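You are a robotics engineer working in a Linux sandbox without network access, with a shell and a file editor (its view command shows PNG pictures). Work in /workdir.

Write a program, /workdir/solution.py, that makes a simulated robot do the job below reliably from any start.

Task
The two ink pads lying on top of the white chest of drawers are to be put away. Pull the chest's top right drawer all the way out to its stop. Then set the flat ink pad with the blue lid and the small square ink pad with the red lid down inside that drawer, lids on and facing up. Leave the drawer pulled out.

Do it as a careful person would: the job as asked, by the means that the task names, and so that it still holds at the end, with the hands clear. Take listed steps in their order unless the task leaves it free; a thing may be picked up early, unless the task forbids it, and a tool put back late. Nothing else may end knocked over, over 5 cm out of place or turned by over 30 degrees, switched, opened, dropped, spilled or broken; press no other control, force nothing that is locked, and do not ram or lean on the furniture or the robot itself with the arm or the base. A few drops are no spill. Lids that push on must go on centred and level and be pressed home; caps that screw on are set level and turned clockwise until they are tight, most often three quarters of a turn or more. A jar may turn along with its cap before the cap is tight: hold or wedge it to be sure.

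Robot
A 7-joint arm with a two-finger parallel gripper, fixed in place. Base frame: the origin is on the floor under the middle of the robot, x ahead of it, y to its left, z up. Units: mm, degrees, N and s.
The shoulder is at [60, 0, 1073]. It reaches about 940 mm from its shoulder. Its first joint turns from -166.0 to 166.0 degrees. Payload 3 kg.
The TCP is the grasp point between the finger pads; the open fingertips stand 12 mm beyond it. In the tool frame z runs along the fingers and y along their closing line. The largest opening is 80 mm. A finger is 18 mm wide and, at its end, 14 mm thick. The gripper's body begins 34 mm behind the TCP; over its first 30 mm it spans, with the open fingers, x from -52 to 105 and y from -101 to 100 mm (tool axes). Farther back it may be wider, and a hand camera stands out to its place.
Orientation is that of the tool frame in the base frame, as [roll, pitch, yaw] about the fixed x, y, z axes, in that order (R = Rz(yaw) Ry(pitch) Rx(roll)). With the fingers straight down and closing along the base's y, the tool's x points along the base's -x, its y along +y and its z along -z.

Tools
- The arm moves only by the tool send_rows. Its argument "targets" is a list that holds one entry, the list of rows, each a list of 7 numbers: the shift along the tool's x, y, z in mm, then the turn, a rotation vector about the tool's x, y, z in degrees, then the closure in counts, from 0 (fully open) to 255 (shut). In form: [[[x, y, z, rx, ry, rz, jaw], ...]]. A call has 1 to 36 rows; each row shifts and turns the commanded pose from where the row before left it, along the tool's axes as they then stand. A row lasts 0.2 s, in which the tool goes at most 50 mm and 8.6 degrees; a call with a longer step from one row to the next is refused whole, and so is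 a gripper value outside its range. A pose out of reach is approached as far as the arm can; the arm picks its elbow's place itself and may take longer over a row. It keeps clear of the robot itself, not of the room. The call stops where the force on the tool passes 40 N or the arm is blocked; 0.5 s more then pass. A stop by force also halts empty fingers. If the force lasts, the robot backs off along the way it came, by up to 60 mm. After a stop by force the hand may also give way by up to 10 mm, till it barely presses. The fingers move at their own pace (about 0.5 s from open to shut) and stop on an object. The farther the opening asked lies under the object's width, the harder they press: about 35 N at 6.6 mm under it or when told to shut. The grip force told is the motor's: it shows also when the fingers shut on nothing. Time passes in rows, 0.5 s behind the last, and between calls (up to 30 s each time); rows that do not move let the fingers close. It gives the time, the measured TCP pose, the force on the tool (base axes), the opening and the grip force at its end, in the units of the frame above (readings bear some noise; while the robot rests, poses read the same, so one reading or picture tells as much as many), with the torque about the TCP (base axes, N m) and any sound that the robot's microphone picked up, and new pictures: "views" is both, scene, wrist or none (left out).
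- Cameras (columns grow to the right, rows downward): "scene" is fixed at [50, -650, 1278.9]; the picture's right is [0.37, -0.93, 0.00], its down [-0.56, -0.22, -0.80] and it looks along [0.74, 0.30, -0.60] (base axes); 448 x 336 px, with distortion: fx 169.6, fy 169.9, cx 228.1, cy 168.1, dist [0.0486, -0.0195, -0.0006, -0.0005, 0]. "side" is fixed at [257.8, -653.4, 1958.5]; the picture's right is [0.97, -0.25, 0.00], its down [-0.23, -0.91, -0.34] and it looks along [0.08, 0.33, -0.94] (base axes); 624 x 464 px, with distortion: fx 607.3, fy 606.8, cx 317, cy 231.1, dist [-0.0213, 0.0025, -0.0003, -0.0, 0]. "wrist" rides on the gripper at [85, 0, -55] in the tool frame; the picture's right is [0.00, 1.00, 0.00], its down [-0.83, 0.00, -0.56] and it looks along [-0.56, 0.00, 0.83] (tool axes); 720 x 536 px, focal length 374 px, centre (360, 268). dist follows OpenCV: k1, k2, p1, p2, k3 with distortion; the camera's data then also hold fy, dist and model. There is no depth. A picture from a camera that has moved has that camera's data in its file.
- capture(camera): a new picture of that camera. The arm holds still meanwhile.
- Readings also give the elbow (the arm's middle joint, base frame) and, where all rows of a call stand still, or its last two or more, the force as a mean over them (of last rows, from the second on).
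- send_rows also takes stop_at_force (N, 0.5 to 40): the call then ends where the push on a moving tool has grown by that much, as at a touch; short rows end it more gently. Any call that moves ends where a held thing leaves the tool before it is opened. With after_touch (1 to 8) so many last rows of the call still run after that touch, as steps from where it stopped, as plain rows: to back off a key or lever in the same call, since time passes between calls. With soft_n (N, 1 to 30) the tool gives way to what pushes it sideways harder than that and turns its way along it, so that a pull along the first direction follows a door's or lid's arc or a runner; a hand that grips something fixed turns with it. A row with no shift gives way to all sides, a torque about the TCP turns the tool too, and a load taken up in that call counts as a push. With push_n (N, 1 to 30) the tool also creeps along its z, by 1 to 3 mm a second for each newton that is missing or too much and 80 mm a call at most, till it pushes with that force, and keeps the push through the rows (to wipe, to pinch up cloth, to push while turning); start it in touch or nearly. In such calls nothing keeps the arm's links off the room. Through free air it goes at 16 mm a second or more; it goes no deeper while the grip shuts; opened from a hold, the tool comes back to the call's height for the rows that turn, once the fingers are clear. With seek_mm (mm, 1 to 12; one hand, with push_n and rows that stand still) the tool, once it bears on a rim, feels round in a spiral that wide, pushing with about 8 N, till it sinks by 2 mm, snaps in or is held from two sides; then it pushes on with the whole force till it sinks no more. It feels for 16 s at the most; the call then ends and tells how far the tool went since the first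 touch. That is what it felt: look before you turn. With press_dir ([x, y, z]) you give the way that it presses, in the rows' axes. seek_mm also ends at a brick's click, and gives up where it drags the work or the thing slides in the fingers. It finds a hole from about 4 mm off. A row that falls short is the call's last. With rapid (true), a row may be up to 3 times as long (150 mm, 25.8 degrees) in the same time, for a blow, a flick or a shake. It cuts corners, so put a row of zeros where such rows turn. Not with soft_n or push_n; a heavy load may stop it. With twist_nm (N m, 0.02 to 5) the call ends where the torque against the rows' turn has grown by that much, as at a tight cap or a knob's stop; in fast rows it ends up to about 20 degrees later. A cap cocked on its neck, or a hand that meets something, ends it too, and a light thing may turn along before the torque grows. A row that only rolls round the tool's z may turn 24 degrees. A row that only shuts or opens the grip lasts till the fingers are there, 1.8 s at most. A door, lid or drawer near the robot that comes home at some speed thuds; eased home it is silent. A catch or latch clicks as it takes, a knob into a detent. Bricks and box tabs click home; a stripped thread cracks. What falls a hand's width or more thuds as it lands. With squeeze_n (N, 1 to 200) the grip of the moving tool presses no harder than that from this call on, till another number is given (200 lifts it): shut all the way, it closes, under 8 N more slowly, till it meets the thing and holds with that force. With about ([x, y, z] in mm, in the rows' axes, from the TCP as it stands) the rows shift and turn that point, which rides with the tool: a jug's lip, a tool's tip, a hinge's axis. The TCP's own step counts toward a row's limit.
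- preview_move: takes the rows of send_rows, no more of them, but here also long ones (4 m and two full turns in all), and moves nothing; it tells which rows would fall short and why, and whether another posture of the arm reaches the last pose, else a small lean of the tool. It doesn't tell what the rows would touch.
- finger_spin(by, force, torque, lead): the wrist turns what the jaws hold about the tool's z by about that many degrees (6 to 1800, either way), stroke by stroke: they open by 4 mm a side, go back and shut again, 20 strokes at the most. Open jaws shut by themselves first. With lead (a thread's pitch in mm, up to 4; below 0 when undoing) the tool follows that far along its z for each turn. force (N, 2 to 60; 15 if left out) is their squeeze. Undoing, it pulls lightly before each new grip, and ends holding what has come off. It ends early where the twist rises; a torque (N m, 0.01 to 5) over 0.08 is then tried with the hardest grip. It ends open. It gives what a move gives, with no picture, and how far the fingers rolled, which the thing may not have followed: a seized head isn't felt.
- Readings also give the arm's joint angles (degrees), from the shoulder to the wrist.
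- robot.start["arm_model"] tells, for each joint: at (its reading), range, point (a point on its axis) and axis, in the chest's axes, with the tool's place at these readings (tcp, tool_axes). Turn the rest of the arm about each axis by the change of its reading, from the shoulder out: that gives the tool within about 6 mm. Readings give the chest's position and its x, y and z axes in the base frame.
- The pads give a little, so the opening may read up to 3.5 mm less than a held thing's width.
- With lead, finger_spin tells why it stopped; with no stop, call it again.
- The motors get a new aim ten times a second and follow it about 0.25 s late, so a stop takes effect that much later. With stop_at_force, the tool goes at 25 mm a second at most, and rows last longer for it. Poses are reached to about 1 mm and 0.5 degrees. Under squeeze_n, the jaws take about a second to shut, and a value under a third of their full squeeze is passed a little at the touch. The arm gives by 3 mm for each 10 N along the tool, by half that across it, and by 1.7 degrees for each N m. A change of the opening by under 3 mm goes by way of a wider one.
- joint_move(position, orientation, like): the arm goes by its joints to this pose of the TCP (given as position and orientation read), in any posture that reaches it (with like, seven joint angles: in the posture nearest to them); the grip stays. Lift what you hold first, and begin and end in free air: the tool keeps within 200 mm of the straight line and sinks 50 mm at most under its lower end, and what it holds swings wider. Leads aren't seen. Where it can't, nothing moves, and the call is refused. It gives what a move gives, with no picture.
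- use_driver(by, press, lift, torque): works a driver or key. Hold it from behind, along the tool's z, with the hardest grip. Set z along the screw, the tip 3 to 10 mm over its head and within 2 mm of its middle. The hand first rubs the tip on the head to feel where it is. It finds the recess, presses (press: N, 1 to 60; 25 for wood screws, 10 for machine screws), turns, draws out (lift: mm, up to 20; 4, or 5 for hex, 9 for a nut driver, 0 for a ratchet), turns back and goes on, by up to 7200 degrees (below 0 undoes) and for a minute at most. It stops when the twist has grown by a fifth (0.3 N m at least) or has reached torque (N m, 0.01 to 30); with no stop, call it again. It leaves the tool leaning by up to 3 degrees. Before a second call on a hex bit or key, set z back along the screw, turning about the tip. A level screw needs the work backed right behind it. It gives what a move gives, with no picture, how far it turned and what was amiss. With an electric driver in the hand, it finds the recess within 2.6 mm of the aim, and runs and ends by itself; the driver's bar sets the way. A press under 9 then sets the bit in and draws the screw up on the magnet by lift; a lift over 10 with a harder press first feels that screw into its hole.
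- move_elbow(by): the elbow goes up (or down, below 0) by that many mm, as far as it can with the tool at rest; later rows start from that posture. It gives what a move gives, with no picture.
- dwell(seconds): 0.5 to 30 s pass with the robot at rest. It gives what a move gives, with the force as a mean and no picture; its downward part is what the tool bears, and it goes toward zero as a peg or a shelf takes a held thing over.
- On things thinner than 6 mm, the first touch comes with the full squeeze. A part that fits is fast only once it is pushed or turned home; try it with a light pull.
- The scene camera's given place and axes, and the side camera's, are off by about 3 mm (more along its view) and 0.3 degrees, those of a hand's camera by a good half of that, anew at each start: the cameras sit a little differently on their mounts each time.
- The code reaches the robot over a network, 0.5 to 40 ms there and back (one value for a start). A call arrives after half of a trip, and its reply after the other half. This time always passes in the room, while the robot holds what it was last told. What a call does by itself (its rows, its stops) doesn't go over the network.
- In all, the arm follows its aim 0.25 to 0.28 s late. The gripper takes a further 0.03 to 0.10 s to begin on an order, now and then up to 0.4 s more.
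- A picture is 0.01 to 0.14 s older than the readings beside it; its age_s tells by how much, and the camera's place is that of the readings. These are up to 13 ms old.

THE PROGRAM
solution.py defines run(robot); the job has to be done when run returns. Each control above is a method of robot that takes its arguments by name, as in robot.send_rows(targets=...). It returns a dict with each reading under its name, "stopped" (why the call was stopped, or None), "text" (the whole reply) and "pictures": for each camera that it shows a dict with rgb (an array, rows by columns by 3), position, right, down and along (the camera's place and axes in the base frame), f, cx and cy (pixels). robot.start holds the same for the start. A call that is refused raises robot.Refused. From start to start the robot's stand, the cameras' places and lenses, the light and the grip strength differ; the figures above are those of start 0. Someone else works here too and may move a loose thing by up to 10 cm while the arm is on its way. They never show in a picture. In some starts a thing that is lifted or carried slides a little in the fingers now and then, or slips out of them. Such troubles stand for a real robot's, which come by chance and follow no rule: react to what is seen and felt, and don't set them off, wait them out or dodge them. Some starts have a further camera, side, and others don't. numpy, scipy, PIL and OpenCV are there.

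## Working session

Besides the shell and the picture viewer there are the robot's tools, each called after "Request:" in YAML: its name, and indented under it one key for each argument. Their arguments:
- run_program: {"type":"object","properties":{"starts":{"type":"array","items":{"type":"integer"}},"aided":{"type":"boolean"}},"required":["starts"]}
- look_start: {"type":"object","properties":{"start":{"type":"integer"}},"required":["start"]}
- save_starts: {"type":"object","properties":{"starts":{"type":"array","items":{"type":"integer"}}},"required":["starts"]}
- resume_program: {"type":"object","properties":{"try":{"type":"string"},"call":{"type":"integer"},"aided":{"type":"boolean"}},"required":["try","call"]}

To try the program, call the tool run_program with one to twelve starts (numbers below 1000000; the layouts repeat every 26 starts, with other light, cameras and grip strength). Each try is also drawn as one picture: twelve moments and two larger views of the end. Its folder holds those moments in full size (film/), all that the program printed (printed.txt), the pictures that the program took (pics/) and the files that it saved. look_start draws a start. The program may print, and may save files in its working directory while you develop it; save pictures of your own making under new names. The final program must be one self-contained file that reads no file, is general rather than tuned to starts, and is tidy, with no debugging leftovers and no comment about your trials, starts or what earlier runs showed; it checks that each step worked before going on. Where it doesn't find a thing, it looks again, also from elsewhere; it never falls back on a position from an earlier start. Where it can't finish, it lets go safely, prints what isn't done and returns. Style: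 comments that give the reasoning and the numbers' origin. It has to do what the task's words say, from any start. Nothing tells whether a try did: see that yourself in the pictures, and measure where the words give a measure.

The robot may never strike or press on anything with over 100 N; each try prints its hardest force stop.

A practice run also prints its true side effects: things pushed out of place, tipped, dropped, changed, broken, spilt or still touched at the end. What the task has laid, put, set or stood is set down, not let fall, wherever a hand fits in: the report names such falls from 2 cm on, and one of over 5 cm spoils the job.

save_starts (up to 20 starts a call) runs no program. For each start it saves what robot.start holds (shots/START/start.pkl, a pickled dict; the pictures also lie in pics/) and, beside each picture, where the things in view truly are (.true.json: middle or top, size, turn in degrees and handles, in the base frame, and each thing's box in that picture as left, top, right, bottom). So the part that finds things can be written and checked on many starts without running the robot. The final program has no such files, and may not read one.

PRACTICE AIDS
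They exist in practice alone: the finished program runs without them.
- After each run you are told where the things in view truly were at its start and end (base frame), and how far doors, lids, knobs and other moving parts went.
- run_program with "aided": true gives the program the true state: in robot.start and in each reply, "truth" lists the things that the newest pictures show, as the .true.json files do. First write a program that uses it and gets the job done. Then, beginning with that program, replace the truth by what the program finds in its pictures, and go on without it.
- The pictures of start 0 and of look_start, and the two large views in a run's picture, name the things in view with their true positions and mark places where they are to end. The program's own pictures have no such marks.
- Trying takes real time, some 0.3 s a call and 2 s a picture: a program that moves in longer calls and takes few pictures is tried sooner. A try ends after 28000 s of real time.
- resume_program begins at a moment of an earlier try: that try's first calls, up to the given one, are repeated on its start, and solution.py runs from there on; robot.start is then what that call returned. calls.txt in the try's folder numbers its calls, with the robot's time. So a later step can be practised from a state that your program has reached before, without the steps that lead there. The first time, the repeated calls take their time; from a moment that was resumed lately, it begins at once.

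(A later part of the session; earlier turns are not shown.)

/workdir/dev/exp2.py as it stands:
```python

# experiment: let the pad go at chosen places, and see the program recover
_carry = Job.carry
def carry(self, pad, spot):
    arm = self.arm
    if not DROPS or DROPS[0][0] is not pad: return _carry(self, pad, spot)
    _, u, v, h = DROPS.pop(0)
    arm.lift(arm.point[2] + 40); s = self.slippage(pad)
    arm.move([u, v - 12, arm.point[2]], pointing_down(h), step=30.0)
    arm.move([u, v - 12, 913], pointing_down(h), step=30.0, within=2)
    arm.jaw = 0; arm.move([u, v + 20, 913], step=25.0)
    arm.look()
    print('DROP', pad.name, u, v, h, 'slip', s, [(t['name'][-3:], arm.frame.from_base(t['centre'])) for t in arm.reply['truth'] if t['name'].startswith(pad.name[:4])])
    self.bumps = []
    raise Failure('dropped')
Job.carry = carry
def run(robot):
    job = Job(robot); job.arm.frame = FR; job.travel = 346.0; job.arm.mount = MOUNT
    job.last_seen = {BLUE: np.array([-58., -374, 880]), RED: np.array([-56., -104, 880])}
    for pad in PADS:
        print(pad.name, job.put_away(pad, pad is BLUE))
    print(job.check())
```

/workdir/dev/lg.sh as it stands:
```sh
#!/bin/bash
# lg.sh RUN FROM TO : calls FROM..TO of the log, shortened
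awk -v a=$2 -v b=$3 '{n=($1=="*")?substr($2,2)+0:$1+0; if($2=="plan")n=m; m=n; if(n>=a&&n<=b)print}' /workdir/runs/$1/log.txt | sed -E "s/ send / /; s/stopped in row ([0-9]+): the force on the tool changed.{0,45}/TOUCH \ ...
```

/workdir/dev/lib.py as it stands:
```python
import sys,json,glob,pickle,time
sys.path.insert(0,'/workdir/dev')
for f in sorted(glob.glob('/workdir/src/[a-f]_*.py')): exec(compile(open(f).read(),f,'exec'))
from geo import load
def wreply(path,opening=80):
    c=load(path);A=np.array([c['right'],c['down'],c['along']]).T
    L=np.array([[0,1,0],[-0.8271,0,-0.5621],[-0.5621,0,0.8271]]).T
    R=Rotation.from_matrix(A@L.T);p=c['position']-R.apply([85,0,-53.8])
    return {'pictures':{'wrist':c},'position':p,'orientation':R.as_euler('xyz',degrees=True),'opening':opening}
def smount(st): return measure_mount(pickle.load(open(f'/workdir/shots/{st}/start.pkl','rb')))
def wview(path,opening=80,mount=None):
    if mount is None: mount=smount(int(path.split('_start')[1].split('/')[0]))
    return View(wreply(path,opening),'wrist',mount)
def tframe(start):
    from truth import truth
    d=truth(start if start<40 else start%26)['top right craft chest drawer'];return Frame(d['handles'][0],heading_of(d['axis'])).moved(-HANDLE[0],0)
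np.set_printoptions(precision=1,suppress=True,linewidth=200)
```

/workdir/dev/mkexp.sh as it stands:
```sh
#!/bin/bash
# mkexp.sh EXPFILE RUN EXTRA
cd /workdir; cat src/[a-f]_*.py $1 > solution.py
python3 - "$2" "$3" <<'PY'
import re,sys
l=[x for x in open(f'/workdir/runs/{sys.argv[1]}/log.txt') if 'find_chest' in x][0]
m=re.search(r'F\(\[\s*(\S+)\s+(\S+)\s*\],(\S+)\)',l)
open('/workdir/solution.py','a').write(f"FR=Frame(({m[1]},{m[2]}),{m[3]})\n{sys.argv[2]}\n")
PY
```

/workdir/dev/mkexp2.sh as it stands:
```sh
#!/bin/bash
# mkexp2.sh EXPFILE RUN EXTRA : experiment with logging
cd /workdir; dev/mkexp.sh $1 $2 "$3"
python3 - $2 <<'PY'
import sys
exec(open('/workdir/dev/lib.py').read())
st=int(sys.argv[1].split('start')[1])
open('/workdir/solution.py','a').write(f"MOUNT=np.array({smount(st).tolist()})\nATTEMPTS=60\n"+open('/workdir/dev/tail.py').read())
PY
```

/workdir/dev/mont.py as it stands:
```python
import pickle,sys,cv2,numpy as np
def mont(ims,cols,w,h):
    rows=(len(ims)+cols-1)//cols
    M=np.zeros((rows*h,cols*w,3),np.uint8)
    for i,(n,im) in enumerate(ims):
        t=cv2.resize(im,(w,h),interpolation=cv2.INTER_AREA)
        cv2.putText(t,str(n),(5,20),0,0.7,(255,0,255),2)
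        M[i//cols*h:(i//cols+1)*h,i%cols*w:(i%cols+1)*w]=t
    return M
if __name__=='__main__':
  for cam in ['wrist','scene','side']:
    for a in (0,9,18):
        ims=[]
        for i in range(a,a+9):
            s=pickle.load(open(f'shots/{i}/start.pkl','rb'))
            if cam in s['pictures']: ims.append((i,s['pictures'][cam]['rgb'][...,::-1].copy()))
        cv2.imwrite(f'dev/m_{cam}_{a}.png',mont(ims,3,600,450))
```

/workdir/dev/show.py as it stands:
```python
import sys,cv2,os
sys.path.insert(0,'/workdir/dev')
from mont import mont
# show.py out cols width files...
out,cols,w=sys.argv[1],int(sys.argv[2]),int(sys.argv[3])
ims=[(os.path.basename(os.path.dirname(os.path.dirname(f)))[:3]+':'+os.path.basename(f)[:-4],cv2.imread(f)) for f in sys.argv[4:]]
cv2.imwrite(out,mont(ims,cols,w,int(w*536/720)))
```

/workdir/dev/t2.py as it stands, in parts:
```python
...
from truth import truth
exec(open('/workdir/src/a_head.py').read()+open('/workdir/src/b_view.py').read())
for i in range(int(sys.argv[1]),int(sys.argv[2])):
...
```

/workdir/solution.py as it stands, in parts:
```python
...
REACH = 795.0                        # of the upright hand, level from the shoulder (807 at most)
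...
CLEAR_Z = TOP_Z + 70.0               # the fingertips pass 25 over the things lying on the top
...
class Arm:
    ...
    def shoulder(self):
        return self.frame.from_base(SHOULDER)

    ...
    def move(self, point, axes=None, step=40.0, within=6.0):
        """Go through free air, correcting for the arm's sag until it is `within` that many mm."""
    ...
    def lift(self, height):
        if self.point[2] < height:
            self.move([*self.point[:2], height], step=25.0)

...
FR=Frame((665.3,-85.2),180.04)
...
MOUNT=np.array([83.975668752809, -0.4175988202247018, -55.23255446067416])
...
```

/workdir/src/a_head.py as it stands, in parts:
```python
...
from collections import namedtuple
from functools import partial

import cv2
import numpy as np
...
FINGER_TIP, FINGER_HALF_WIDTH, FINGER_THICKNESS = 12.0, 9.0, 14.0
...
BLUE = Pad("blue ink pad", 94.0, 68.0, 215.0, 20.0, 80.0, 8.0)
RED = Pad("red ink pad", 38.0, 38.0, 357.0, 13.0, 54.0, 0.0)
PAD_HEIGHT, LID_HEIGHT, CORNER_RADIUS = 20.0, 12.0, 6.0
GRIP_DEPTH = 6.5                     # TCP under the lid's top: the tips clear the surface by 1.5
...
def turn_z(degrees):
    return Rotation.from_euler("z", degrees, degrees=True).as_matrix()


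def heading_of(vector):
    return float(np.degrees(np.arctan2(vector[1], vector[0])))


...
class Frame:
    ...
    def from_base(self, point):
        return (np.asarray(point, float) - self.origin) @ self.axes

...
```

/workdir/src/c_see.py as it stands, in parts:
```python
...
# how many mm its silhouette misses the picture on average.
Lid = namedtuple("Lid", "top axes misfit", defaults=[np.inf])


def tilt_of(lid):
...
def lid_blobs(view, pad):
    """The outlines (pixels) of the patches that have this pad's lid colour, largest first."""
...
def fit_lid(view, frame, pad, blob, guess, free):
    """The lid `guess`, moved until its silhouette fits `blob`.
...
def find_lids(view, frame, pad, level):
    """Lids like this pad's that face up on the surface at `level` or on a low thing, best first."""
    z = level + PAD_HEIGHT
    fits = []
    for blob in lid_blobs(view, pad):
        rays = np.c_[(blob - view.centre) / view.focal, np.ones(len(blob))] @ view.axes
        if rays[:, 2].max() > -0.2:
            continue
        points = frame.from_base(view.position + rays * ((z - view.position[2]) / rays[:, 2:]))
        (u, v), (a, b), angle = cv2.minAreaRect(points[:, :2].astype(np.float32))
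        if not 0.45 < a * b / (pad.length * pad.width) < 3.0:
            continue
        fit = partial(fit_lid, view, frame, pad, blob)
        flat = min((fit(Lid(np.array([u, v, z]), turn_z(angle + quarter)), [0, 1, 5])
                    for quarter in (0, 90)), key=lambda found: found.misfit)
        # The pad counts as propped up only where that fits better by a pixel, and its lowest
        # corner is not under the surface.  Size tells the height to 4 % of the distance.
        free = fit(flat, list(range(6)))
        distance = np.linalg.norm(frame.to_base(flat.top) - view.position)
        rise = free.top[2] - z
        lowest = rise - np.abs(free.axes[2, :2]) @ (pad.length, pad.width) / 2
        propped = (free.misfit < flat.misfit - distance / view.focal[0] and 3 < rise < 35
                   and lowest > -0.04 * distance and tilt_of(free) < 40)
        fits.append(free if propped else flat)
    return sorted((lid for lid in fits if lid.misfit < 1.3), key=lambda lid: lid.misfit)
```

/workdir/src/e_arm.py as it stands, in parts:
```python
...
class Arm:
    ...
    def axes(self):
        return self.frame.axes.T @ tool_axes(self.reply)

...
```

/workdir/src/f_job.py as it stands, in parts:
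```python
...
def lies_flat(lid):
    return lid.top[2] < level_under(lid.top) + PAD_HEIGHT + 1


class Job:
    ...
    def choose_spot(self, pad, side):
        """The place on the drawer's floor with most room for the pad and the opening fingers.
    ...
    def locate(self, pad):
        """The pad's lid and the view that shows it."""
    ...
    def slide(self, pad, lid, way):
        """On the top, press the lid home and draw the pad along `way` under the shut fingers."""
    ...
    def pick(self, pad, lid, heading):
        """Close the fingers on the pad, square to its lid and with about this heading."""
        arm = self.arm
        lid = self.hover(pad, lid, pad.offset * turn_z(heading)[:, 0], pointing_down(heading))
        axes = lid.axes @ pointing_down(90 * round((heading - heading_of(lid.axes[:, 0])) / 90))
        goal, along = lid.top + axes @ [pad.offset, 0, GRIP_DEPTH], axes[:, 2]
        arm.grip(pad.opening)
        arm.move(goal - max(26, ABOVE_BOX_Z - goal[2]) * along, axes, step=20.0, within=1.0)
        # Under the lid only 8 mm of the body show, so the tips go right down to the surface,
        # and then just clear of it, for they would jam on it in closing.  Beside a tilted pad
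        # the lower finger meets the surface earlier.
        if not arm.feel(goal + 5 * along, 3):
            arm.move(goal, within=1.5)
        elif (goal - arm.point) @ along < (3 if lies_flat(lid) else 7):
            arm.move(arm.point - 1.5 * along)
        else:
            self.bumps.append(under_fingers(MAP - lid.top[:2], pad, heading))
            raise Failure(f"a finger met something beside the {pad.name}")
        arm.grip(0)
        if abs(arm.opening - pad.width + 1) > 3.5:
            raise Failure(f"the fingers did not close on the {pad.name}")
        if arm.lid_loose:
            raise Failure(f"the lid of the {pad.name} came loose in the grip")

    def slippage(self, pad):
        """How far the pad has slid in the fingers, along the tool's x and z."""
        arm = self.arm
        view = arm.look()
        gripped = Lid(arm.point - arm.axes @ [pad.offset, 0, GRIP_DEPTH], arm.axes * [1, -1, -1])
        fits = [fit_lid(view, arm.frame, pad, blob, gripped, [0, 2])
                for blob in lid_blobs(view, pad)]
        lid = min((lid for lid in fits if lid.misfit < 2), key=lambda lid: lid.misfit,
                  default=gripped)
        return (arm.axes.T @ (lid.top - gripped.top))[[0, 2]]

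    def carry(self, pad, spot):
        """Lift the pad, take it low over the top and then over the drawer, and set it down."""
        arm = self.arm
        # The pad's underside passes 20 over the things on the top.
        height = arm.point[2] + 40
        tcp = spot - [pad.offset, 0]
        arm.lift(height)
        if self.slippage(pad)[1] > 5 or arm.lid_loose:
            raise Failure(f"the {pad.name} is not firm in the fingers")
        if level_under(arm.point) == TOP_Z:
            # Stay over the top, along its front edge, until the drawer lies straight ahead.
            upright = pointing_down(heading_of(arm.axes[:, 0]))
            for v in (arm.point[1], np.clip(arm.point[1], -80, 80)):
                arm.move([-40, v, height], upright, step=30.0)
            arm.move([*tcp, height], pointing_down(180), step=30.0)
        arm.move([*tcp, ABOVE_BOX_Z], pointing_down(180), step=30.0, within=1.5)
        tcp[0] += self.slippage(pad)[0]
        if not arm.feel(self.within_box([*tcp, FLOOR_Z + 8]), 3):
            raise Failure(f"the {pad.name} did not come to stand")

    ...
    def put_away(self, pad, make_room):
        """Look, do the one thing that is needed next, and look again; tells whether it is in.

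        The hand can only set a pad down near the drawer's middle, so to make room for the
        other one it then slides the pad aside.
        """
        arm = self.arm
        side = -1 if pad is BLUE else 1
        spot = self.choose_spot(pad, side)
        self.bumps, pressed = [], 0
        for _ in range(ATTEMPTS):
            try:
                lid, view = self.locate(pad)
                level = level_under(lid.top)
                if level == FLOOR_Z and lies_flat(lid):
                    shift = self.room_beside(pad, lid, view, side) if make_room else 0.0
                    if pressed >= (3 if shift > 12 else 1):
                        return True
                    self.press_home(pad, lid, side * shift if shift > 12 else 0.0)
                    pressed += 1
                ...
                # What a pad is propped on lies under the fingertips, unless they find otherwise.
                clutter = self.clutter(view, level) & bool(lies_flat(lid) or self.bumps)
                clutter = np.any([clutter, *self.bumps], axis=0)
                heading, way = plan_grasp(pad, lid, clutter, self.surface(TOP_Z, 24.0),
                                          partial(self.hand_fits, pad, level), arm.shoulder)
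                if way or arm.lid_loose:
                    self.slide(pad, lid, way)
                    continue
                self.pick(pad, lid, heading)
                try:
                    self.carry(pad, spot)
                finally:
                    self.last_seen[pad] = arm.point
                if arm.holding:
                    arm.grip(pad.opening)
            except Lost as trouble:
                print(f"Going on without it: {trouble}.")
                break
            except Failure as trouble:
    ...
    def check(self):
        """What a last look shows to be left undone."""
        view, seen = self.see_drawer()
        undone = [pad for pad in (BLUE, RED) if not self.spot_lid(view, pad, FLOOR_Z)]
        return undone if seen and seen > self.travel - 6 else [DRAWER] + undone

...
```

Request:
resume_program:
  try: "015_start18"
  call: 35
  aided: true

```text
start 18: the program ran to its end; ended at 822 s after 390 calls; force stops 0; side effects: none; picture: runs/016_start18/film.png
truly, at the start (base frame, mm): top right craft chest drawer middle [827.0, -84.0, 735.0], slid to 0.0 (shut 0.0, open 343.0); blue ink pad middle [723.0, 290.0, 867.0], turned -90.0 degrees; blue ink pad lid middle [723.0, 290.0, 874.0], turned -90.0 degrees
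truly, at the end (base frame, mm): top right craft chest drawer middle [484.0, -84.0, 735.0], slid to 343.0 (shut 0.0, open 343.0); blue ink pad middle [693.0, 55.0, 882.0], turned -82.0 degrees; top right craft chest drawer inside top [541.0, -84.0, 699.0], turned -90.0 degrees; red ink cube middle [721.0, 19.0, 867.0], turned -90.0 degrees; blue ink pad lid middle [692.0, 57.0, 887.0], turned -82.0 degrees; red ink cube lid middle [721.0, 19.0, 874.0], turned -90.0 degrees; orange ink pad lid middle [526.0, -144.0, 713.0], turned -93.0 degrees; pink ink pad lid middle [526.0, -22.0, 713.0], turned -87.0 degrees; kitchen scale tare button middle [737.0, -190.0, 879.0], slid to -0.0 (shut 0.0, open 2.0); orange ink pad middle [526.0, -144.0, 707.0], turned -93.0 degrees; pink ink pad middle [526.0, -22.0, 707.0], turned -87.0 degrees; purple ink pad lid middle [626.0, -144.0, 713.0], turned -87.0 degrees; brown ink pad lid middle [626.0, -22.0, 713.0], turned -90.0 degrees; purple ink pad middle [626.0, -144.0, 707.0], turned -87.0 degrees; brown ink pad middle [626.0, -22.0, 707.0], turned -90.0 degrees; kitchen scale middle [820.0, -130.0, 869.0], turned -87.0 degrees
truly, parts that move: top right craft chest drawer slides from 0 (shut) to 343 (open) mm: 0 at the start, 0 to 343 on the way, 343 at the end; kitchen scale tare button slides from 0 (shut) to 2 (open) mm: -0 at the start, -0 to -0 on the way, -0 at the end; second right craft chest drawer slides from 0 (shut) to 343 (open) mm: 0 at the start, 0 to 0 on the way, 0 at the end; stamp press lid turns from 0 (shut) to 178 (open) degrees: -0 at the start, -0 to -0 on the way, -0 at the end; top left craft chest drawer slides from 0 (shut) to 343 (open) mm: 0 at the start, 0 to 0 on the way, 0 at the end; third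 right craft chest drawer slides from 0 (shut) to 343 (open) mm: 0 at the start, 0 to 0 on the way, 0 at the end; second left craft chest drawer slides from 0 (shut) to 343 (open) mm: 0 at the start, 0 to 0 on the way, 0 at the end
e blue ink pad is no longer where it was.
Trying again: the blue ink pad is no longer where it was.
Trying again: the blue ink pad is no longer where it was.
Trying again: the blue ink pad is no longer where it was.
Trying again: the blue ink pad is no longer where it was.
Trying again: the blue ink pad is no longer where it was.
Trying again: the blue ink pad is no longer where it was.
Trying again: the blue ink pad is no longer where it was.
Trying again: the blue ink pad is no longer where it was.
Trying again: the blue ink pad is no longer where it was.
Trying again: the blue ink pad is no longer where it was.
Trying again: the blue ink pad is no longer where it was.
Trying again: the blue ink pad is no longer where it was.
Trying again: the blue ink pad is no longer where it was.
Trying again: the blue ink pad is no longer where it was.
Trying again: the blue ink pad is no longer where it was.
Trying again: the blue ink pad is no longer where it was.
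Trying again: the blue ink pad is no longer where it was.
Trying again: the blue ink pad is no longer where it was.
Trying again: the blue ink pad is no longer where it was.
Trying again: the blue ink pad is no longer where it was.
Trying again: the blue ink pad is no longer where it was.
Trying again: the blue ink pad is no longer where it was.
Trying again: the blue ink pad is no longer where it was.
Trying again: the blue ink pad is no longer where it was.
Trying again: the blue ink pad is no longer where it was.
Trying again: the blue ink pad is no longer where it was.
Trying again: the blue ink pad is no longer where it was.
Trying again: the blue ink pad is no longer where it was.
Trying again: the blue ink pad is no longer where it was.
Trying again: the blue ink pad is no longer where it was.
Trying again: the blue ink pad is no longer where it was.
Trying again: the blue ink pad is no longer where it was.
Trying again: the blue ink pad is no longer where it was.
Trying again: the blue ink pad is no longer where it was.
Trying again: the blue ink pad is no longer where it was.
Trying again: the blue ink pad is no longer where it was.
Trying again: the blue ink pad is no longer where it was.
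blue ink pad False
Going on without it: the red ink pad was not found lying lid up.
red ink pad False
[Pad(name='blue ink pad', length=94.0, width=68.0, hue=215.0, hue_spread=20.0, opening=80.0, offset=8.0), Pad(name='red ink pad', length=38.0, width=38.0, hue=357.0, hue_spread=13.0, opening=54.0, offset=0.0)]
```

```bash
cd /workdir; grep -v 'no longer' runs/016_start18/printed.txt | cut -c1-200; grep -E '^\* (@[0-9]+ (locate|hover|pick|slide|slippage)|plan)' runs/016_start18/log.txt | head -44 | sed -E 's/ +/ /g; s/hover\(.*\) (->|!!)/hover \1/' | cut -c1-130; ls runs/016_start18/pics/*wrist.png | xargs -n1 basename | head -30 | tr '\n' ' '
```

```text
Trying again: a move was stopped: stopped in row 1: the held thing left the tool; the commanded pose is now the measured one.
Trying again: the lid of the blue ink pad came loose in the grip.
DROP blue ink pad -58 -290 90 slip [0.4 0.7] [('pad', array([ -54.9, -306.2,  875. ])), ('lid', array([ -52.9, -306.2,  881. ]))]
Trying again: dropped.
DROP blue ink pad -40 -160 90 slip [1.8 4.9] [('pad', array([ -39.8, -174.2,  867. ])), ('lid', array([ -39.8, -174.2,  874. ]))]
Trying again: dropped.
DROP blue ink pad -40 -135 90 slip [0.2 0.3] [('pad', array([ -26.8, -140.2,  882. ])), ('lid', array([ -25.8, -141.2,  888. ]))]
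Trying again: dropped.
blue ink pad False
Going on without it: the red ink pad was not found lying lid up.
red ink pad False
[Pad(name='blue ink pad', length=94.0, width=68.0, hue=215.0, hue_spread=20.0, opening=80.0, offset=8.0), Pad(name='red ink pad', length=38.0, width=38.0, hue=357.0, hue_spread=13.0, opening=54.0, off
* @5 locate( blu) -> (Lid([ -56.4 -375.1 880. ],90.2,tilt 0.0) )
* plan -> (90.2 ())
* @7 hover -> Lid([ -57.3 -376.6 880. ],90.1,tilt 0.0)
* @12 pick( blu Lid([ -56.4 -375.1 880. ],90.2,tilt 0.0) 90.2) -> None
* @14 slippage( blu) -> [-0.8 0.3]
* @21 locate( blu) -> (Lid([ -35.1 -236.7 885.3],132.1,tilt 9.4) )
* plan -> (132.1 ())
* @23 hover -> Lid([ -35. -238.1 886.8],131.8,tilt 11.1)
* @29 pick( blu Lid([ -35.1 -236.7 885.3],132.1,tilt 9.4) 132.1) !! the lid of the blue ink pad came loose in the grip
* @36 locate( blu) -> (Lid([ -35.2 -237.4 885. ],131.9,tilt 8.8) )
* plan -> (131.9 ())
* @38 hover -> Lid([ -35.1 -238.7 886.3],131.7,tilt 10.8)
* @44 pick( blu Lid([ -35.2 -237.4 885. ],131.9,tilt 8.8) 131.9) -> None
* @46 slippage( blu) -> [0.4 0.7]
* @54 locate( blu) -> (Lid([ -50.1 -306.4 886.7],90.0,tilt 14.8) )
* plan -> (90.0 ())
* @56 hover -> Lid([ -51.5 -308.3 887.4],89.7,tilt 14.0)
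* @62 pick( blu Lid([ -50.1 -306.4 886.7],90.0,tilt 14.8) 90.0) -> None
* @64 slippage( blu) -> [1.8 4.9]
* @74 locate( blu) -> (Lid([ -38.6 -174. 880. ],90.5,tilt 0.0) )
* plan -> (90.5 ([ -28. -174.]))
* @76 hover -> Lid([ -38.5 -173.7 880. ],90.5,tilt 0.0)
* @81 slide( blu Lid([ -38.6 -174. 880. ],90.5,tilt 0.0) ([ -28. -174.])) -> None
* @86 locate( blu) -> (Lid([ -29.7 -176.4 880. ],90.7,tilt 0.0) )
* plan -> (90.7 ())
* @88 hover -> Lid([ -30.6 -177.7 880. ],90.8,tilt 0.0)
* @94 pick( blu Lid([ -29.7 -176.4 880. ],90.7,tilt 0.0) 90.7) -> None
* @96 slippage( blu) -> [0.2 0.3]
* @105 locate( blu) -> (Lid([ -25.3 -144.4 893.3],98.0,tilt 20.3) )
* plan -> (98.0 ())
* @107 hover !! the blue ink pad is no longer where it was
* @107 pick( blu Lid([ -25.3 -144.4 893.3],98.0,tilt 20.3) 98.0) !! the blue ink pad is no longer where it was
* @110 locate( blu) -> (Lid([ -25.3 -143.4 892.4],98.1,tilt 17.0) )
* plan -> (98.1 ())
* @112 hover !! the blue ink pad is no longer where it was
* @112 pick( blu Lid([ -25.3 -143.4 892.4],98.1,tilt 17.0) 98.1) !! the blue ink pad is no longer where it was
* @115 locate( blu) -> (Lid([ -25.6 -143.4 891.8],98.1,tilt 16.6) )
* plan -> (98.1 ())
* @117 hover !! the blue ink pad is no longer where it was
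* @117 pick( blu Lid([ -25.6 -143.4 891.8],98.1,tilt 16.6) 98.1) !! the blue ink pad is no longer where it was
* @120 locate( blu) -> (Lid([ -25.5 -143.7 892.3],98.2,tilt 17.0) )
* plan -> (98.2 ())
* @122 hover !! the blue ink pad is no longer where it was
* @122 pick( blu Lid([ -25.5 -143.7 892.3],98.2,tilt 17.0) 98.2) !! the blue ink pad is no longer where it was
046_wrist.png 048_wrist.png 052_wrist.png 055_wrist.png 063_wrist.png 072_wrist.png 074_wrist.png 090_wrist.png 092_wrist.png 101_wrist.png 106_wrist.png 111_wrist.png 113_wrist.png 122_wrist.png 128_wrist.png 134_wrist.png 136_wrist.png 147_wrist.png 150_wrist.png 158_wrist.png 163_wrist.png 168_wrist.png 171_wrist.png 174_wrist.png 176_wrist.png 180_wrist.png 182_wrist.png 186_wrist.png 188_wrist.png 191_wrist.png xargs: basename: terminated by signal 13
```

```bash
cd /workdir; python3 dev/show.py dev/v.png 3 500 runs/016_start18/pics/{092,113,122,168,171,176}_wrist.png; dev/lg.sh 016_start18 13 36 's/ q\[[^]]*\] e\[[^]]*\]//; s/ \[(red).*//' | grep -v '^\*' | cut -c1-190
```

```text
13 2 t94.2 p[ -58.3 -369.3 913.1] F[0.9, 0.5, -0.4] op 67.6 [blue [ -58. -377.2 907. ]] [blue lid [ -58. -377.2 914. ]]
14 1 look t94.9 p[ -58.4 -369.5 913.2] F[0.9, 0.4, -0.6] op 67.6 [blue [ -58. -377.2 907. ]] [blue lid [ -58. -377.2 914. ]]
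15 5 t96.5 p[ -47.9 -245.7 913.6] F[0.5, -0.4, 0.6] op 57.1 [blue [ -38.9 -237.2 874. ]] [blue lid [ -37.9 -237.2 880. ]]
16 1 t97.6 p[ -50.4 -247. 912.7] F[-0.9, 0.0, -0.1] op 0.2 stopped in row 1: the held thing left the tool; the commanded pose is now the measured one [blue [ -38.9 -236.2 874. ]] [blue lid [
17 1 t98.4 p[ -50.3 -246.4 929.8] F[-0.3, 0.0, -0.3] op 0.2 [blue [ -38.9 -236.2 874. ]] [blue lid [ -37.9 -236.2 880. ]]
18 1 t99.5 p[ -50.3 -246.5 930. ] F[0.8, 0.1, -0.7] op 79.6 [blue [ -38.9 -236.2 874. ]] [blue lid [ -37.9 -236.2 880. ]]
19 1 t100.3 p[ -50.3 -246.5 929.9] F[-0.4, -0.3, -0.1] op 79.6 [blue [ -38.9 -236.2 874. ]] [blue lid [ -37.9 -236.2 880. ]]
20 13 t103.5 p[ -12.1 -238.1 999.6] F[-0.4, 0.5, -0.3] op 79.6 [blue [ -38.9 -236.2 874. ]] [blue lid [ -37.9 -236.2 880. ]]
21 1 look t104.2 p[ -12. -236.8 999.6] F[-0.5, 0.3, -0.1] op 79.6 [blue [ -38.9 -236.2 874. ]]
22 13 t107.8 p[ -39.6 -232.9 930.9] F[0.5, 1.1, 0.0] op 79.6 [blue [ -38.9 -236.2 874. ]]
23 1 look t108.6 p[ -39.7 -232.7 930.6] F[0.2, -0.4, -0.8] op 79.6 [blue [ -38.9 -236.2 874. ]]
24 1 t109.5 p[ -39.8 -232.7 930.7] F[0.7, 0.4, 0.0] op 79.6 [blue [ -38.9 -236.2 874. ]]
25 2 t110.7 p[ -36.2 -231.8 906.5] F[0.2, -0.1, 0.5] op 79.6 [blue [ -38.9 -236.2 874. ]]
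26 1 t111.4 p[ -36.3 -233. 907.8] F[-0.5, -0.6, 0.5] op 79.6 [blue [ -38.9 -236.2 874. ]]
27 11 feel3 t114.3 p[ -43.1 -231.7 879.8] F[0.2, -0.5, 1.1] op 79.6 TOUCH 11 blue [ -38.9 -236.2 874. ]]
28 1 t115.0 p[ -42. -231.8 881.9] F[0.0, 0.6, 1.1] op 79.6 [blue [ -38.9 -236.2 874. ]]
29 1 t116.5 p[ -42.3 -232.3 881.9] F[-0.3, 0.7, -0.4] op 67.3 pop [blue [ -38.9 -237.2 874. ]]
30 5 feel3 t117.6 p[ -41.9 -232.1 881.7] F[0.6, -0.4, -0.1] op 67.3 TOUCH 2 [blue [ -38.9 -237.2 874. ]]
31 1 t118.3 p[ -41.9 -232. 881.7] F[-0.4, 0.0, -0.1] op 80.1 snap [blue [ -38.9 -237.2 874. ]]
32 2 t119.3 p[ -42.5 -233. 929.7] F[-0.4, 0.3, -0.5] op 80.1 [blue [ -38.9 -237.2 874. ]]
33 1 t120.0 p[ -42.6 -232.9 929.7] F[0.0, 0.5, 0.7] op 80.1 [blue [ -38.9 -237.2 874. ]]
34 1 t120.8 p[ -42.6 -232.9 929.6] F[0.3, -0.7, 0.3] op 80.1 [blue [ -38.9 -237.2 874. ]]
35 11 t123.5 p[ 5.1 -229.1 999.8] F[0.4, 0.1, 0.0] op 80.1 [blue [ -38.9 -237.2 874. ]]
36 1 look t124.3 p[ 4.9 -228.7 999.8] F[-0.7, 0.5, -0.1] op 80.1 [blue [ -38.9 -237.2 874. ]]
```

View /workdir/dev/v.png

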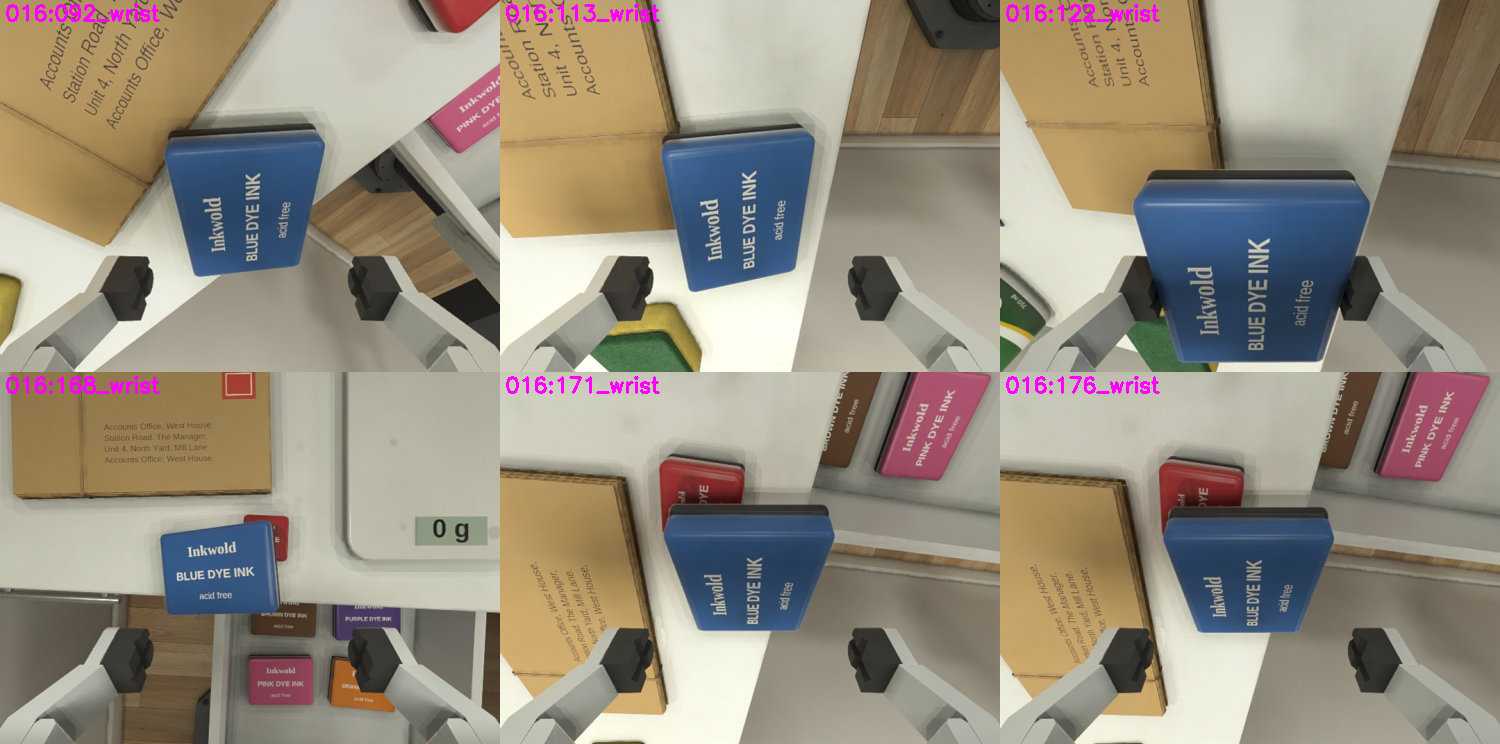

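```bash
cd /workdir; cat > dev/t7.py <<'EOF'
exec(open('/workdir/dev/lib.py').read())
run=sys.argv[1];T=tframe(int(run.split('start')[1]));pad=BLUE if sys.argv[2]=='b' else RED;z=880
for n in sys.argv[3:]:
    v=wview(f'/workdir/runs/{run}/pics/{n}_wrist.png')
    for blob in lid_blobs(v,pad)[:2]:
        rays=np.c_[(blob-v.centre)/v.focal,np.ones(len(blob))]@v.axes
        pts=T.from_base(v.position+rays*((z-v.position[2])/rays[:,2:]))
        (u,w),(a,b),ang=cv2.minAreaRect(pts[:,:2].astype(np.float32))
        print(n,'area',a*b/pad.length/pad.width)
        for q in (0,90):
          l0=fit_lid(v,T,pad,blob,Lid(np.array([u,w,z]),turn_z(ang+q)),[0,1,5])
          for r in ((0,0,0),(20,0,0),(-20,0,0),(0,20,0),(0,-20,0)):
            l=fit_lid(v,T,pad,blob,Lid(l0.top,l0.axes@Rotation.from_rotvec(r,degrees=True).as_matrix()),list(range(6)))
            print('  ',q,r,l0.top,f'{l0.misfit:.2f} |',f'{l.top} {heading_of(l.axes[:,0]):.0f} n{np.degrees(l.axes[:2,2])} {l.misfit:.2f}')
EOF
python3 dev/t7.py 016_start18 b 171
```

```text
171 area 1.0683769292313188
   0 (0, 0, 0) [ -28.  -145.2  880. ] 3.10 | [ -26.7 -147.4  870.4] 8 n[0.6 5.5] 1.85
   0 (20, 0, 0) [ -28.  -145.2  880. ] 3.10 | [ -26.7 -147.4  870.4] 8 n[0.6 5.5] 1.85
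   0 (-20, 0, 0) [ -28.  -145.2  880. ] 3.10 | [ -26.7 -147.4  870.4] 8 n[0.6 5.5] 1.85
   0 (0, 20, 0) [ -28.  -145.2  880. ] 3.10 | [ -26.7 -147.4  870.4] 8 n[0.6 5.5] 1.85
   0 (0, -20, 0) [ -28.  -145.2  880. ] 3.10 | [ -27.2 -147.4  870.4] 9 n[-1.9  5.3] 1.86
   90 (0, 0, 0) [ -27.4 -146.   880. ] 4.18 | [ -27.6 -144.2  892.7] 98 n[  2.8 -18. ] 0.23
   90 (20, 0, 0) [ -27.4 -146.   880. ] 4.18 | [ -27.6 -144.2  892.7] 98 n[  2.8 -18. ] 0.23
   90 (-20, 0, 0) [ -27.4 -146.   880. ] 4.18 | [ -27.6 -144.2  892.7] 98 n[  2.8 -18. ] 0.23
   90 (0, 20, 0) [ -27.4 -146.   880. ] 4.18 | [ -27.6 -144.2  892.7] 98 n[  2.8 -18. ] 0.23
   90 (0, -20, 0) [ -27.4 -146.   880. ] 4.18 | [ -27.6 -144.2  892.7] 98 n[  2.8 -18. ] 0.23
```

```bash
cd /workdir; python3 - <<'EOF'
p='src/c_see.py'; s=open(p).read()
s=s.replace('''        flat = min((fit(Lid(np.array([u, v, z]), turn_z(angle + quarter)), [0, 1, 5])
                    for quarter in (0, 90)), key=lambda found: found.misfit)
''','''        flats = [fit(Lid(np.array([u, v, z]), turn_z(angle + turn)), [0, 1, 5]) for turn in (0, 90)]
        flat = min(flats, key=MISFIT)
        free = min((fit(lid, list(range(6))) for lid in flats), key=MISFIT)
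''')
s=s.replace("        free = fit(flat, list(range(6)))\n","")
s=s.replace("key=lambda lid: lid.misfit)","key=MISFIT)")
s=s.replace('''defaults=[np.inf])
''','''defaults=[np.inf])
MISFIT = attrgetter("misfit")
''')
open(p,'w').write(s)
p='src/a_head.py'; s=open(p).read()
s=s.replace("from functools import partial\n","from functools import partial\nfrom operator import attrgetter\n")
open(p,'w').write(s)
p='src/f_job.py'; s=open(p).read()
s=s.replace('''        lid = min((lid for lid in fits if lid.misfit < 2), key=lambda lid: lid.misfit,
                  default=gripped)
''','''        lid = min((lid for lid in fits if lid.misfit < 2), key=MISFIT, default=gripped)
''')
s=s.replace("(3 if lies_flat(lid) else 7)","(3 if lies_flat(lid) else 6)")
s=s.replace('''        if self.slippage(pad)[1] > 5 or arm.lid_loose:
''','''        if self.slippage(pad)[1] > GRIP_DEPTH + FINGER_TIP - LID_HEIGHT or arm.lid_loose:
''')
s=s.replace("arm.move([-40, v, height]","arm.move([-46, v, height]")
open(p,'w').write(s)
EOF
dev/mkexp2.sh dev/exp2.py 015_start16 "PADS=[BLUE,RED]
DROPS=[(BLUE,-46,-290,90),(BLUE,-46,-145,90),(BLUE,-46,-120,90),(BLUE,-46,-95,90),(BLUE,-46,-70,90),(BLUE,-30,-60,105),(RED,-46,-10,180),(RED,-40,30,180),(RED,-82,-150,180),(RED,-56,-25,150)]"; sed -i 's/^ATTEMPTS=60/ATTEMPTS=30/' solution.py
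cat > dev/sum2.sh <<'EOF'
#!/bin/bash
cd /workdir; uniq -c runs/$1/printed.txt | sed -E 's/array|ink pad//g; s/ +/ /g' | grep -v 'again: dropped' | cut -c1-150; grep -E '^\* (@[0-9]+ (locate|hover|slide|slippage|press_home|pick.*!!)|plan)' runs/$1/log.txt | sed -E 's/ +/ /g; s/(hover|pick|slide|press_home)\(.*\) (->|!!)/\1 \2/; s/^\* //; s/Lid//' | tr '\n' ' ' | sed -E 's/(@[0-9]+ locate)/\n\1/g' | cut -c1-210 | head -${2:-40}
EOF
chmod +x dev/sum2.sh
```

```text
(no output)
```

Request:
resume_program:
  try: "015_start16"
  call: 35
  aided: true

```text
start 16: the program ran to its end; ended at 362 s after 202 calls; force stops 0; side effects: ink red tipped; ink blue tipped; ink pink was pushed out of place; ink blue was dropped, not set down; picture: runs/017_start16/film.png
truly, at the start (base frame, mm): top right craft chest drawer middle [490.0, -680.0, 735.0], slid to 0.0 (shut 0.0, open 343.0); blue ink pad middle [681.0, -341.0, 867.0], turned -135.0 degrees; red ink cube middle [488.0, -530.0, 867.0], turned -135.0 degrees; red ink cube lid middle [488.0, -530.0, 874.0], turned -135.0 degrees; blue ink pad lid middle [681.0, -341.0, 874.0], turned -135.0 degrees; bundle of envelopes middle [629.0, -516.0, 867.0], turned -131.0 degrees
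truly, at the end (base frame, mm): 
truly, parts that move: top right craft chest drawer slides from 0 (shut) to 343 (open) mm: 0 at the start, 0 to 343 on the way, 343 at the end; kitchen scale tare button slides from 0 (shut) to 2 (open) mm: -0 at the start, -0 to -0 on the way, -0 at the end; second right craft chest drawer slides from 0 (shut) to 343 (open) mm: 0 at the start, 0 to 0 on the way, 0 at the end; stamp press lid turns from 0 (shut) to 178 (open) degrees: -0 at the start, -0 to -0 on the way, -0 at the end; top left craft chest drawer slides from 0 (shut) to 343 (open) mm: 0 at the start, 0 to 0 on the way, 0 at the end; third right craft chest drawer slides from 0 (shut) to 343 (open) mm: 0 at the start, 0 to 0 on the way, 0 at the end; second left craft chest drawer slides from 0 (shut) to 343 (open) mm: 0 at the start, 0 to 0 on the way, 0 at the end
DROP blue ink pad -46 -290 90 slip [-0.2 -0.6] [('pad', array([ -46.3, -307.1,  867. ])), ('lid', array([ -46.3, -307.1,  874. ]))]
Trying again: dropped.
DROP blue ink pad -46 -145 90 slip [ 0.2 -0.1] [('pad', array([ -34.6, -177. ,  867. ])), ('lid', array([ -34.6, -177. ,  874. ]))]
Trying again: dropped.
DROP blue ink pad -46 -120 90 slip [-0.2 -0.7] [('pad', array([ -46.5, -143.8,  881. ])), ('lid', array([ -45.8, -145.9,  887. ]))]
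Trying again: dropped.
DROP blue ink pad -46 -95 90 slip [-0.4  0.6] [('pad', array([ -42.3, -146.6,  867. ])), ('lid', array([ -42.3, -146.6,  874. ]))]
Trying again: dropped.
DROP blue ink pad -46 -70 90 slip [1.1 0.6] [('pad', array([-45.6, -87.9, 887. ])), ('lid', array([-45.6, -87.9, 894. ]))]
Trying again: dropped.
DROP blue ink pad -30 -60 105 slip [0.1 1.6] []
Trying again: dropped.
Going on without it: the blue ink pad was not found lying lid up.
blue ink pad False
DROP red ink pad -46 -10 180 slip [-1.6  1.5] []
Trying again: dropped.
DROP red ink pad -40 30 180 slip [-3.4  2.2] []
Trying again: dropped.
Going on without it: the red ink pad was not found lying lid up.
red ink pad False
[Pad(name='blue ink pad', length=94.0, width=68.0, hue=215.0, hue_spread=20.0, opening=80.0, offset=8.0), Pad(name='red ink pad', length=38.0, width=38.0, hue=357.0, hue_spread=13.0, opening=54.0, offset=0.0)]
```

```bash
cd /workdir; dev/sum2.sh 017_start16 | tail -22; ls runs/017_start16/pics/*wrist.png | xargs -n1 basename | tail -32 | tr '\n' ' '
```

```text
 1 DROP blue -46 -70 90 slip [1.1 0.6] [('pad', ([-45.6, -87.9, 887. ])), ('lid', ([-45.6, -87.9, 894. ]))]
 1 DROP blue -30 -60 105 slip [0.1 1.6] []
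 1 Going on without it: the blue was not found lying lid up.
 1 blue False
 1 DROP red -46 -10 180 slip [-1.6 1.5] []
 1 DROP red -40 30 180 slip [-3.4 2.2] []
 1 Going on without it: the red was not found lying lid up.
 1 red False
 1 [Pad(name='blue ', length=94.0, width=68.0, hue=215.0, hue_spread=20.0, opening=80.0, offset=8.0), Pad(name='red ', length=38.0, width=38.0, hue=35

@5 locate( blu) -> (([ -59.4 -373.8 880. ],90.1,tilt 0.0) ) plan -> (90.1 ()) @7 hover -> ([ -58.8 -374. 880. ],90.2,tilt 0.0) @14 slippage( blu) -> [-0.2 -0.6] 
@23 locate( blu) -> (([ -47. -307.4 880. ],90.3,tilt 0.0) ) plan -> (90.3 ([ -46. -340.])) @25 hover -> ([ -46.3 -307.4 880. ],90.3,tilt 0.0) @29 slide -> None 
@34 locate( blu) -> (([ -47.4 -339.1 880. ],90.5,tilt 0.0) ) plan -> (90.5 ()) @36 hover -> ([ -47.1 -339.6 880. ],90.5,tilt 0.0) @45 slippage( blu) -> [ 0.2 -0.1] 
@54 locate( blu) -> (([ -34.6 -176.2 880. ],86.7,tilt 0.0) ) plan -> (86.7 ()) @56 hover -> ([ -34.1 -176.7 880. ],87.0,tilt 0.0) @64 slippage( blu) -> [-0.2 -0.7] 
@73 locate( blu) -> (([ -46.4 -148.5 894. ],89.2,tilt 19.1) ) plan -> (89.2 ()) @75 hover -> ([ -46.5 -147.7 892.5],89.4,tilt 17.4) @84 slippage( blu) -> [-0.4 0.6] 
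@93 locate( blu) -> (([ -42.1 -146.6 880. ],94.8,tilt 0.0) ) plan -> (94.8 ([ -32. -146.])) @95 hover -> ([ -41.5 -146.9 880. ],95.1,tilt 0.0) @99 slide -> None 
@104 locate( blu) -> (([ -33.7 -146.3 880. ],94.9,tilt 0.0) ) plan -> (94.9 ()) @106 hover -> ([ -33.2 -146.6 880. ],95.1,tilt 0.0) @113 slippage( blu) -> [1.1 0.6] 
@122 locate( blu) -> (([-45.6 -87.8 900.5],89.9,tilt 0.5) ) plan -> (89.9 ()) @124 hover -> ([-45.5 -88.7 900.5],90.0,tilt 2.3) @131 slippage( blu) -> [0.1 1.6] 
@149 locate( blu) !! the blue ink pad was not found lying lid up 
@154 locate( red) -> (([-81.8 -69.1 880. ],80.2,tilt 0.0) ) plan -> (80.2 ()) @156 hover -> ([-81.5 -69.2 880. ],170.2,tilt 0.0) @163 slippage( red) -> [-1.6 1.5] 
@172 locate( red) -> (([ -9.4 -36.6 880. ],76.3,tilt 0.0) ) plan -> (166.3 ()) @174 hover -> ([ -9.4 -36.6 880. ],166.3,tilt 0.0) @181 slippage( red) -> [-3.4 2.2] 
@200 locate( red) !! the red ink pad was not found lying lid up 
154_wrist.png 156_wrist.png 166_wrist.png 169_wrist.png 177_wrist.png 181_wrist.png 186_wrist.png 189_wrist.png 197_wrist.png 201_wrist.png 205_wrist.png 208_wrist.png 210_wrist.png 212_wrist.png 214_wrist.png 217_wrist.png 219_wrist.png 222_wrist.png 225_wrist.png 232_wrist.png 236_wrist.png 242_wrist.png 244_wrist.png 251_wrist.png 256_wrist.png 260_wrist.png 263_wrist.png 266_wrist.png 268_wrist.png 270_wrist.png 272_wrist.png 275_wrist.png 
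```

```bash
cd /workdir; python3 dev/show.py dev/v.png 3 500 runs/017_start16/pics/{186,205,208,244,260,275}_wrist.png
```

```text
(no output)
```

View /workdir/dev/v.png

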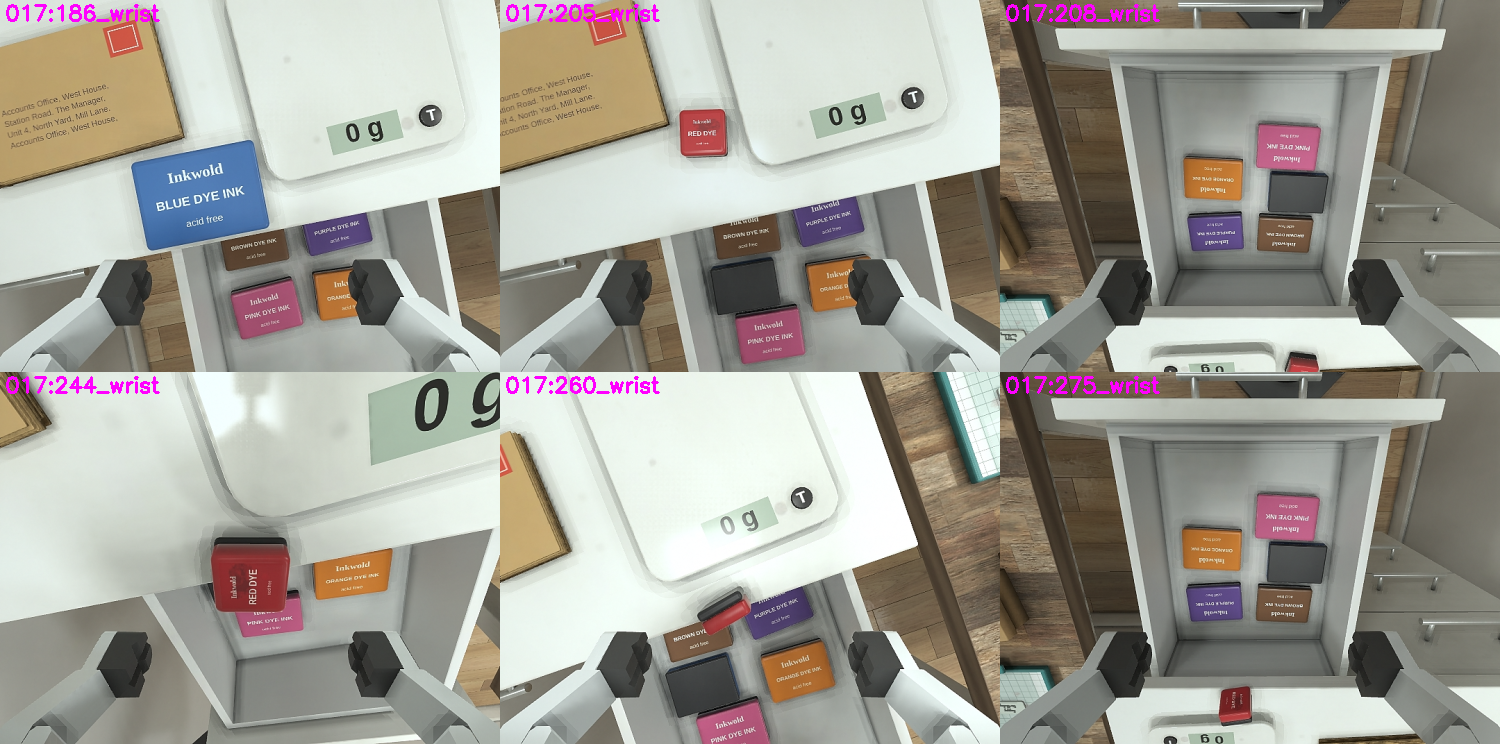

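```bash
cd /workdir; python3 - <<'EOF'
p='src/f_job.py'; s=open(p).read()
s=s.replace('''        spot = self.choose_spot(pad, side)
        self.bumps, pressed = [], 0
''','''        self.bumps, pressed = [], 0
''')
s=s.replace('''                self.pick(pad, lid, heading)
                try:
''','''                spot = self.choose_spot(pad, side)
                self.pick(pad, lid, heading)
                try:
''')
open(p,'w').write(s)
EOF
cat > dev/exp3.py <<'EOF'

# experiment: shift a pad to an awkward place, and see the program fetch it; it is then put back
def run(robot):
    job = Job(robot); arm = job.arm; arm.frame = FR; job.travel = 346.0; arm.mount = MOUNT
    job.last_seen = {BLUE: np.array([-58., -374, 880]), RED: np.array([-56., -104, 880])}
    for pad, way in SHIFTS:
        lid, view = job.locate(pad)
        far = max(np.linalg.norm(np.array(p) - arm.shoulder[:2]) for p in way) - np.linalg.norm((lid.top - arm.shoulder)[:2])
        global REACH
        keep = REACH; REACH -= max(far, 0) + 10
        job.slide(pad, lid, [np.array(p, float) for p in way]); REACH = keep
        job.last_seen[pad] = lid.top
        arm.lift(CLEAR_Z)
    for pad in (BLUE, RED):
        print(pad.name, job.put_away(pad, pad is BLUE))
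    print(job.check())
EOF
dev/mkexp2.sh dev/exp3.py 015_start17 "SHIFTS=[(BLUE,[(-58,-385),(-105,-385)]),(RED,[(-56,-66),(-120,-66)])]"; sed -i 's/^ATTEMPTS=60/ATTEMPTS=16/' solution.py
```

```text
(no output)
```

Request:
resume_program:
  try: "015_start17"
  call: 35
  aided: true

```text
start 17: the program ran to its end; ended at 296 s after 138 calls; force stops 0; side effects: none; picture: runs/018_start17/film.png
truly, at the start (base frame, mm): top right craft chest drawer middle [715.0, 596.0, 735.0], slid to 0.0 (shut 0.0, open 343.0); red ink cube middle [566.0, 594.0, 867.0], turned -45.0 degrees; kitchen scale tare button middle [726.0, 458.0, 879.0], slid to -0.0 (shut 0.0, open 2.0); red ink cube lid middle [566.0, 594.0, 874.0], turned -45.0 degrees
truly, at the end (base frame, mm): top right craft chest drawer middle [472.0, 354.0, 735.0], slid to 343.0 (shut 0.0, open 343.0); blue ink pad middle [385.0, 368.0, 707.0], turned 45.0 degrees; top right craft chest drawer inside top [513.0, 394.0, 699.0], turned -45.0 degrees; red ink cube middle [466.0, 312.0, 707.0], turned 45.0 degrees; red ink cube lid middle [466.0, 312.0, 713.0], turned 45.0 degrees; blue ink pad lid middle [385.0, 368.0, 713.0], turned 45.0 degrees; orange ink pad lid middle [544.0, 341.0, 713.0], turned -48.0 degrees; pink ink pad lid middle [458.0, 427.0, 713.0], turned -42.0 degrees; kitchen scale tare button middle [726.0, 458.0, 879.0], slid to -0.0 (shut 0.0, open 2.0); orange ink pad middle [544.0, 341.0, 707.0], turned -48.0 degrees; pink ink pad middle [458.0, 427.0, 707.0], turned -42.0 degrees; purple ink pad lid middle [615.0, 411.0, 713.0], turned -42.0 degrees; brown ink pad lid middle [529.0, 498.0, 713.0], turned -45.0 degrees; purple ink pad middle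 [615.0, 411.0, 707.0], turned -42.0 degrees; brown ink pad middle [529.0, 498.0, 707.0], turned -45.0 degrees; kitchen scale middle [742.0, 559.0, 869.0], turned -42.0 degrees
truly, parts that move: top right craft chest drawer slides from 0 (shut) to 343 (open) mm: 0 at the start, 0 to 343 on the way, 343 at the end; kitchen scale tare button slides from 0 (shut) to 2 (open) mm: -0 at the start, -0 to -0 on the way, -0 at the end; second right craft chest drawer slides from 0 (shut) to 343 (open) mm: 0 at the start, 0 to 0 on the way, 0 at the end; stamp press lid turns from 0 (shut) to 178 (open) degrees: -0 at the start, -0 to -0 on the way, -0 at the end; top left craft chest drawer slides from 0 (shut) to 343 (open) mm: 0 at the start, 0 to 0 on the way, 0 at the end; third right craft chest drawer slides from 0 (shut) to 343 (open) mm: 0 at the start, 0 to 0 on the way, 0 at the end; second left craft chest drawer slides from 0 (shut) to 343 (open) mm: 0 at the start, 0 to 0 on the way, 0 at the end
blue ink pad True
Trying again: a finger met something beside the red ink pad.
red ink pad True
[]
```

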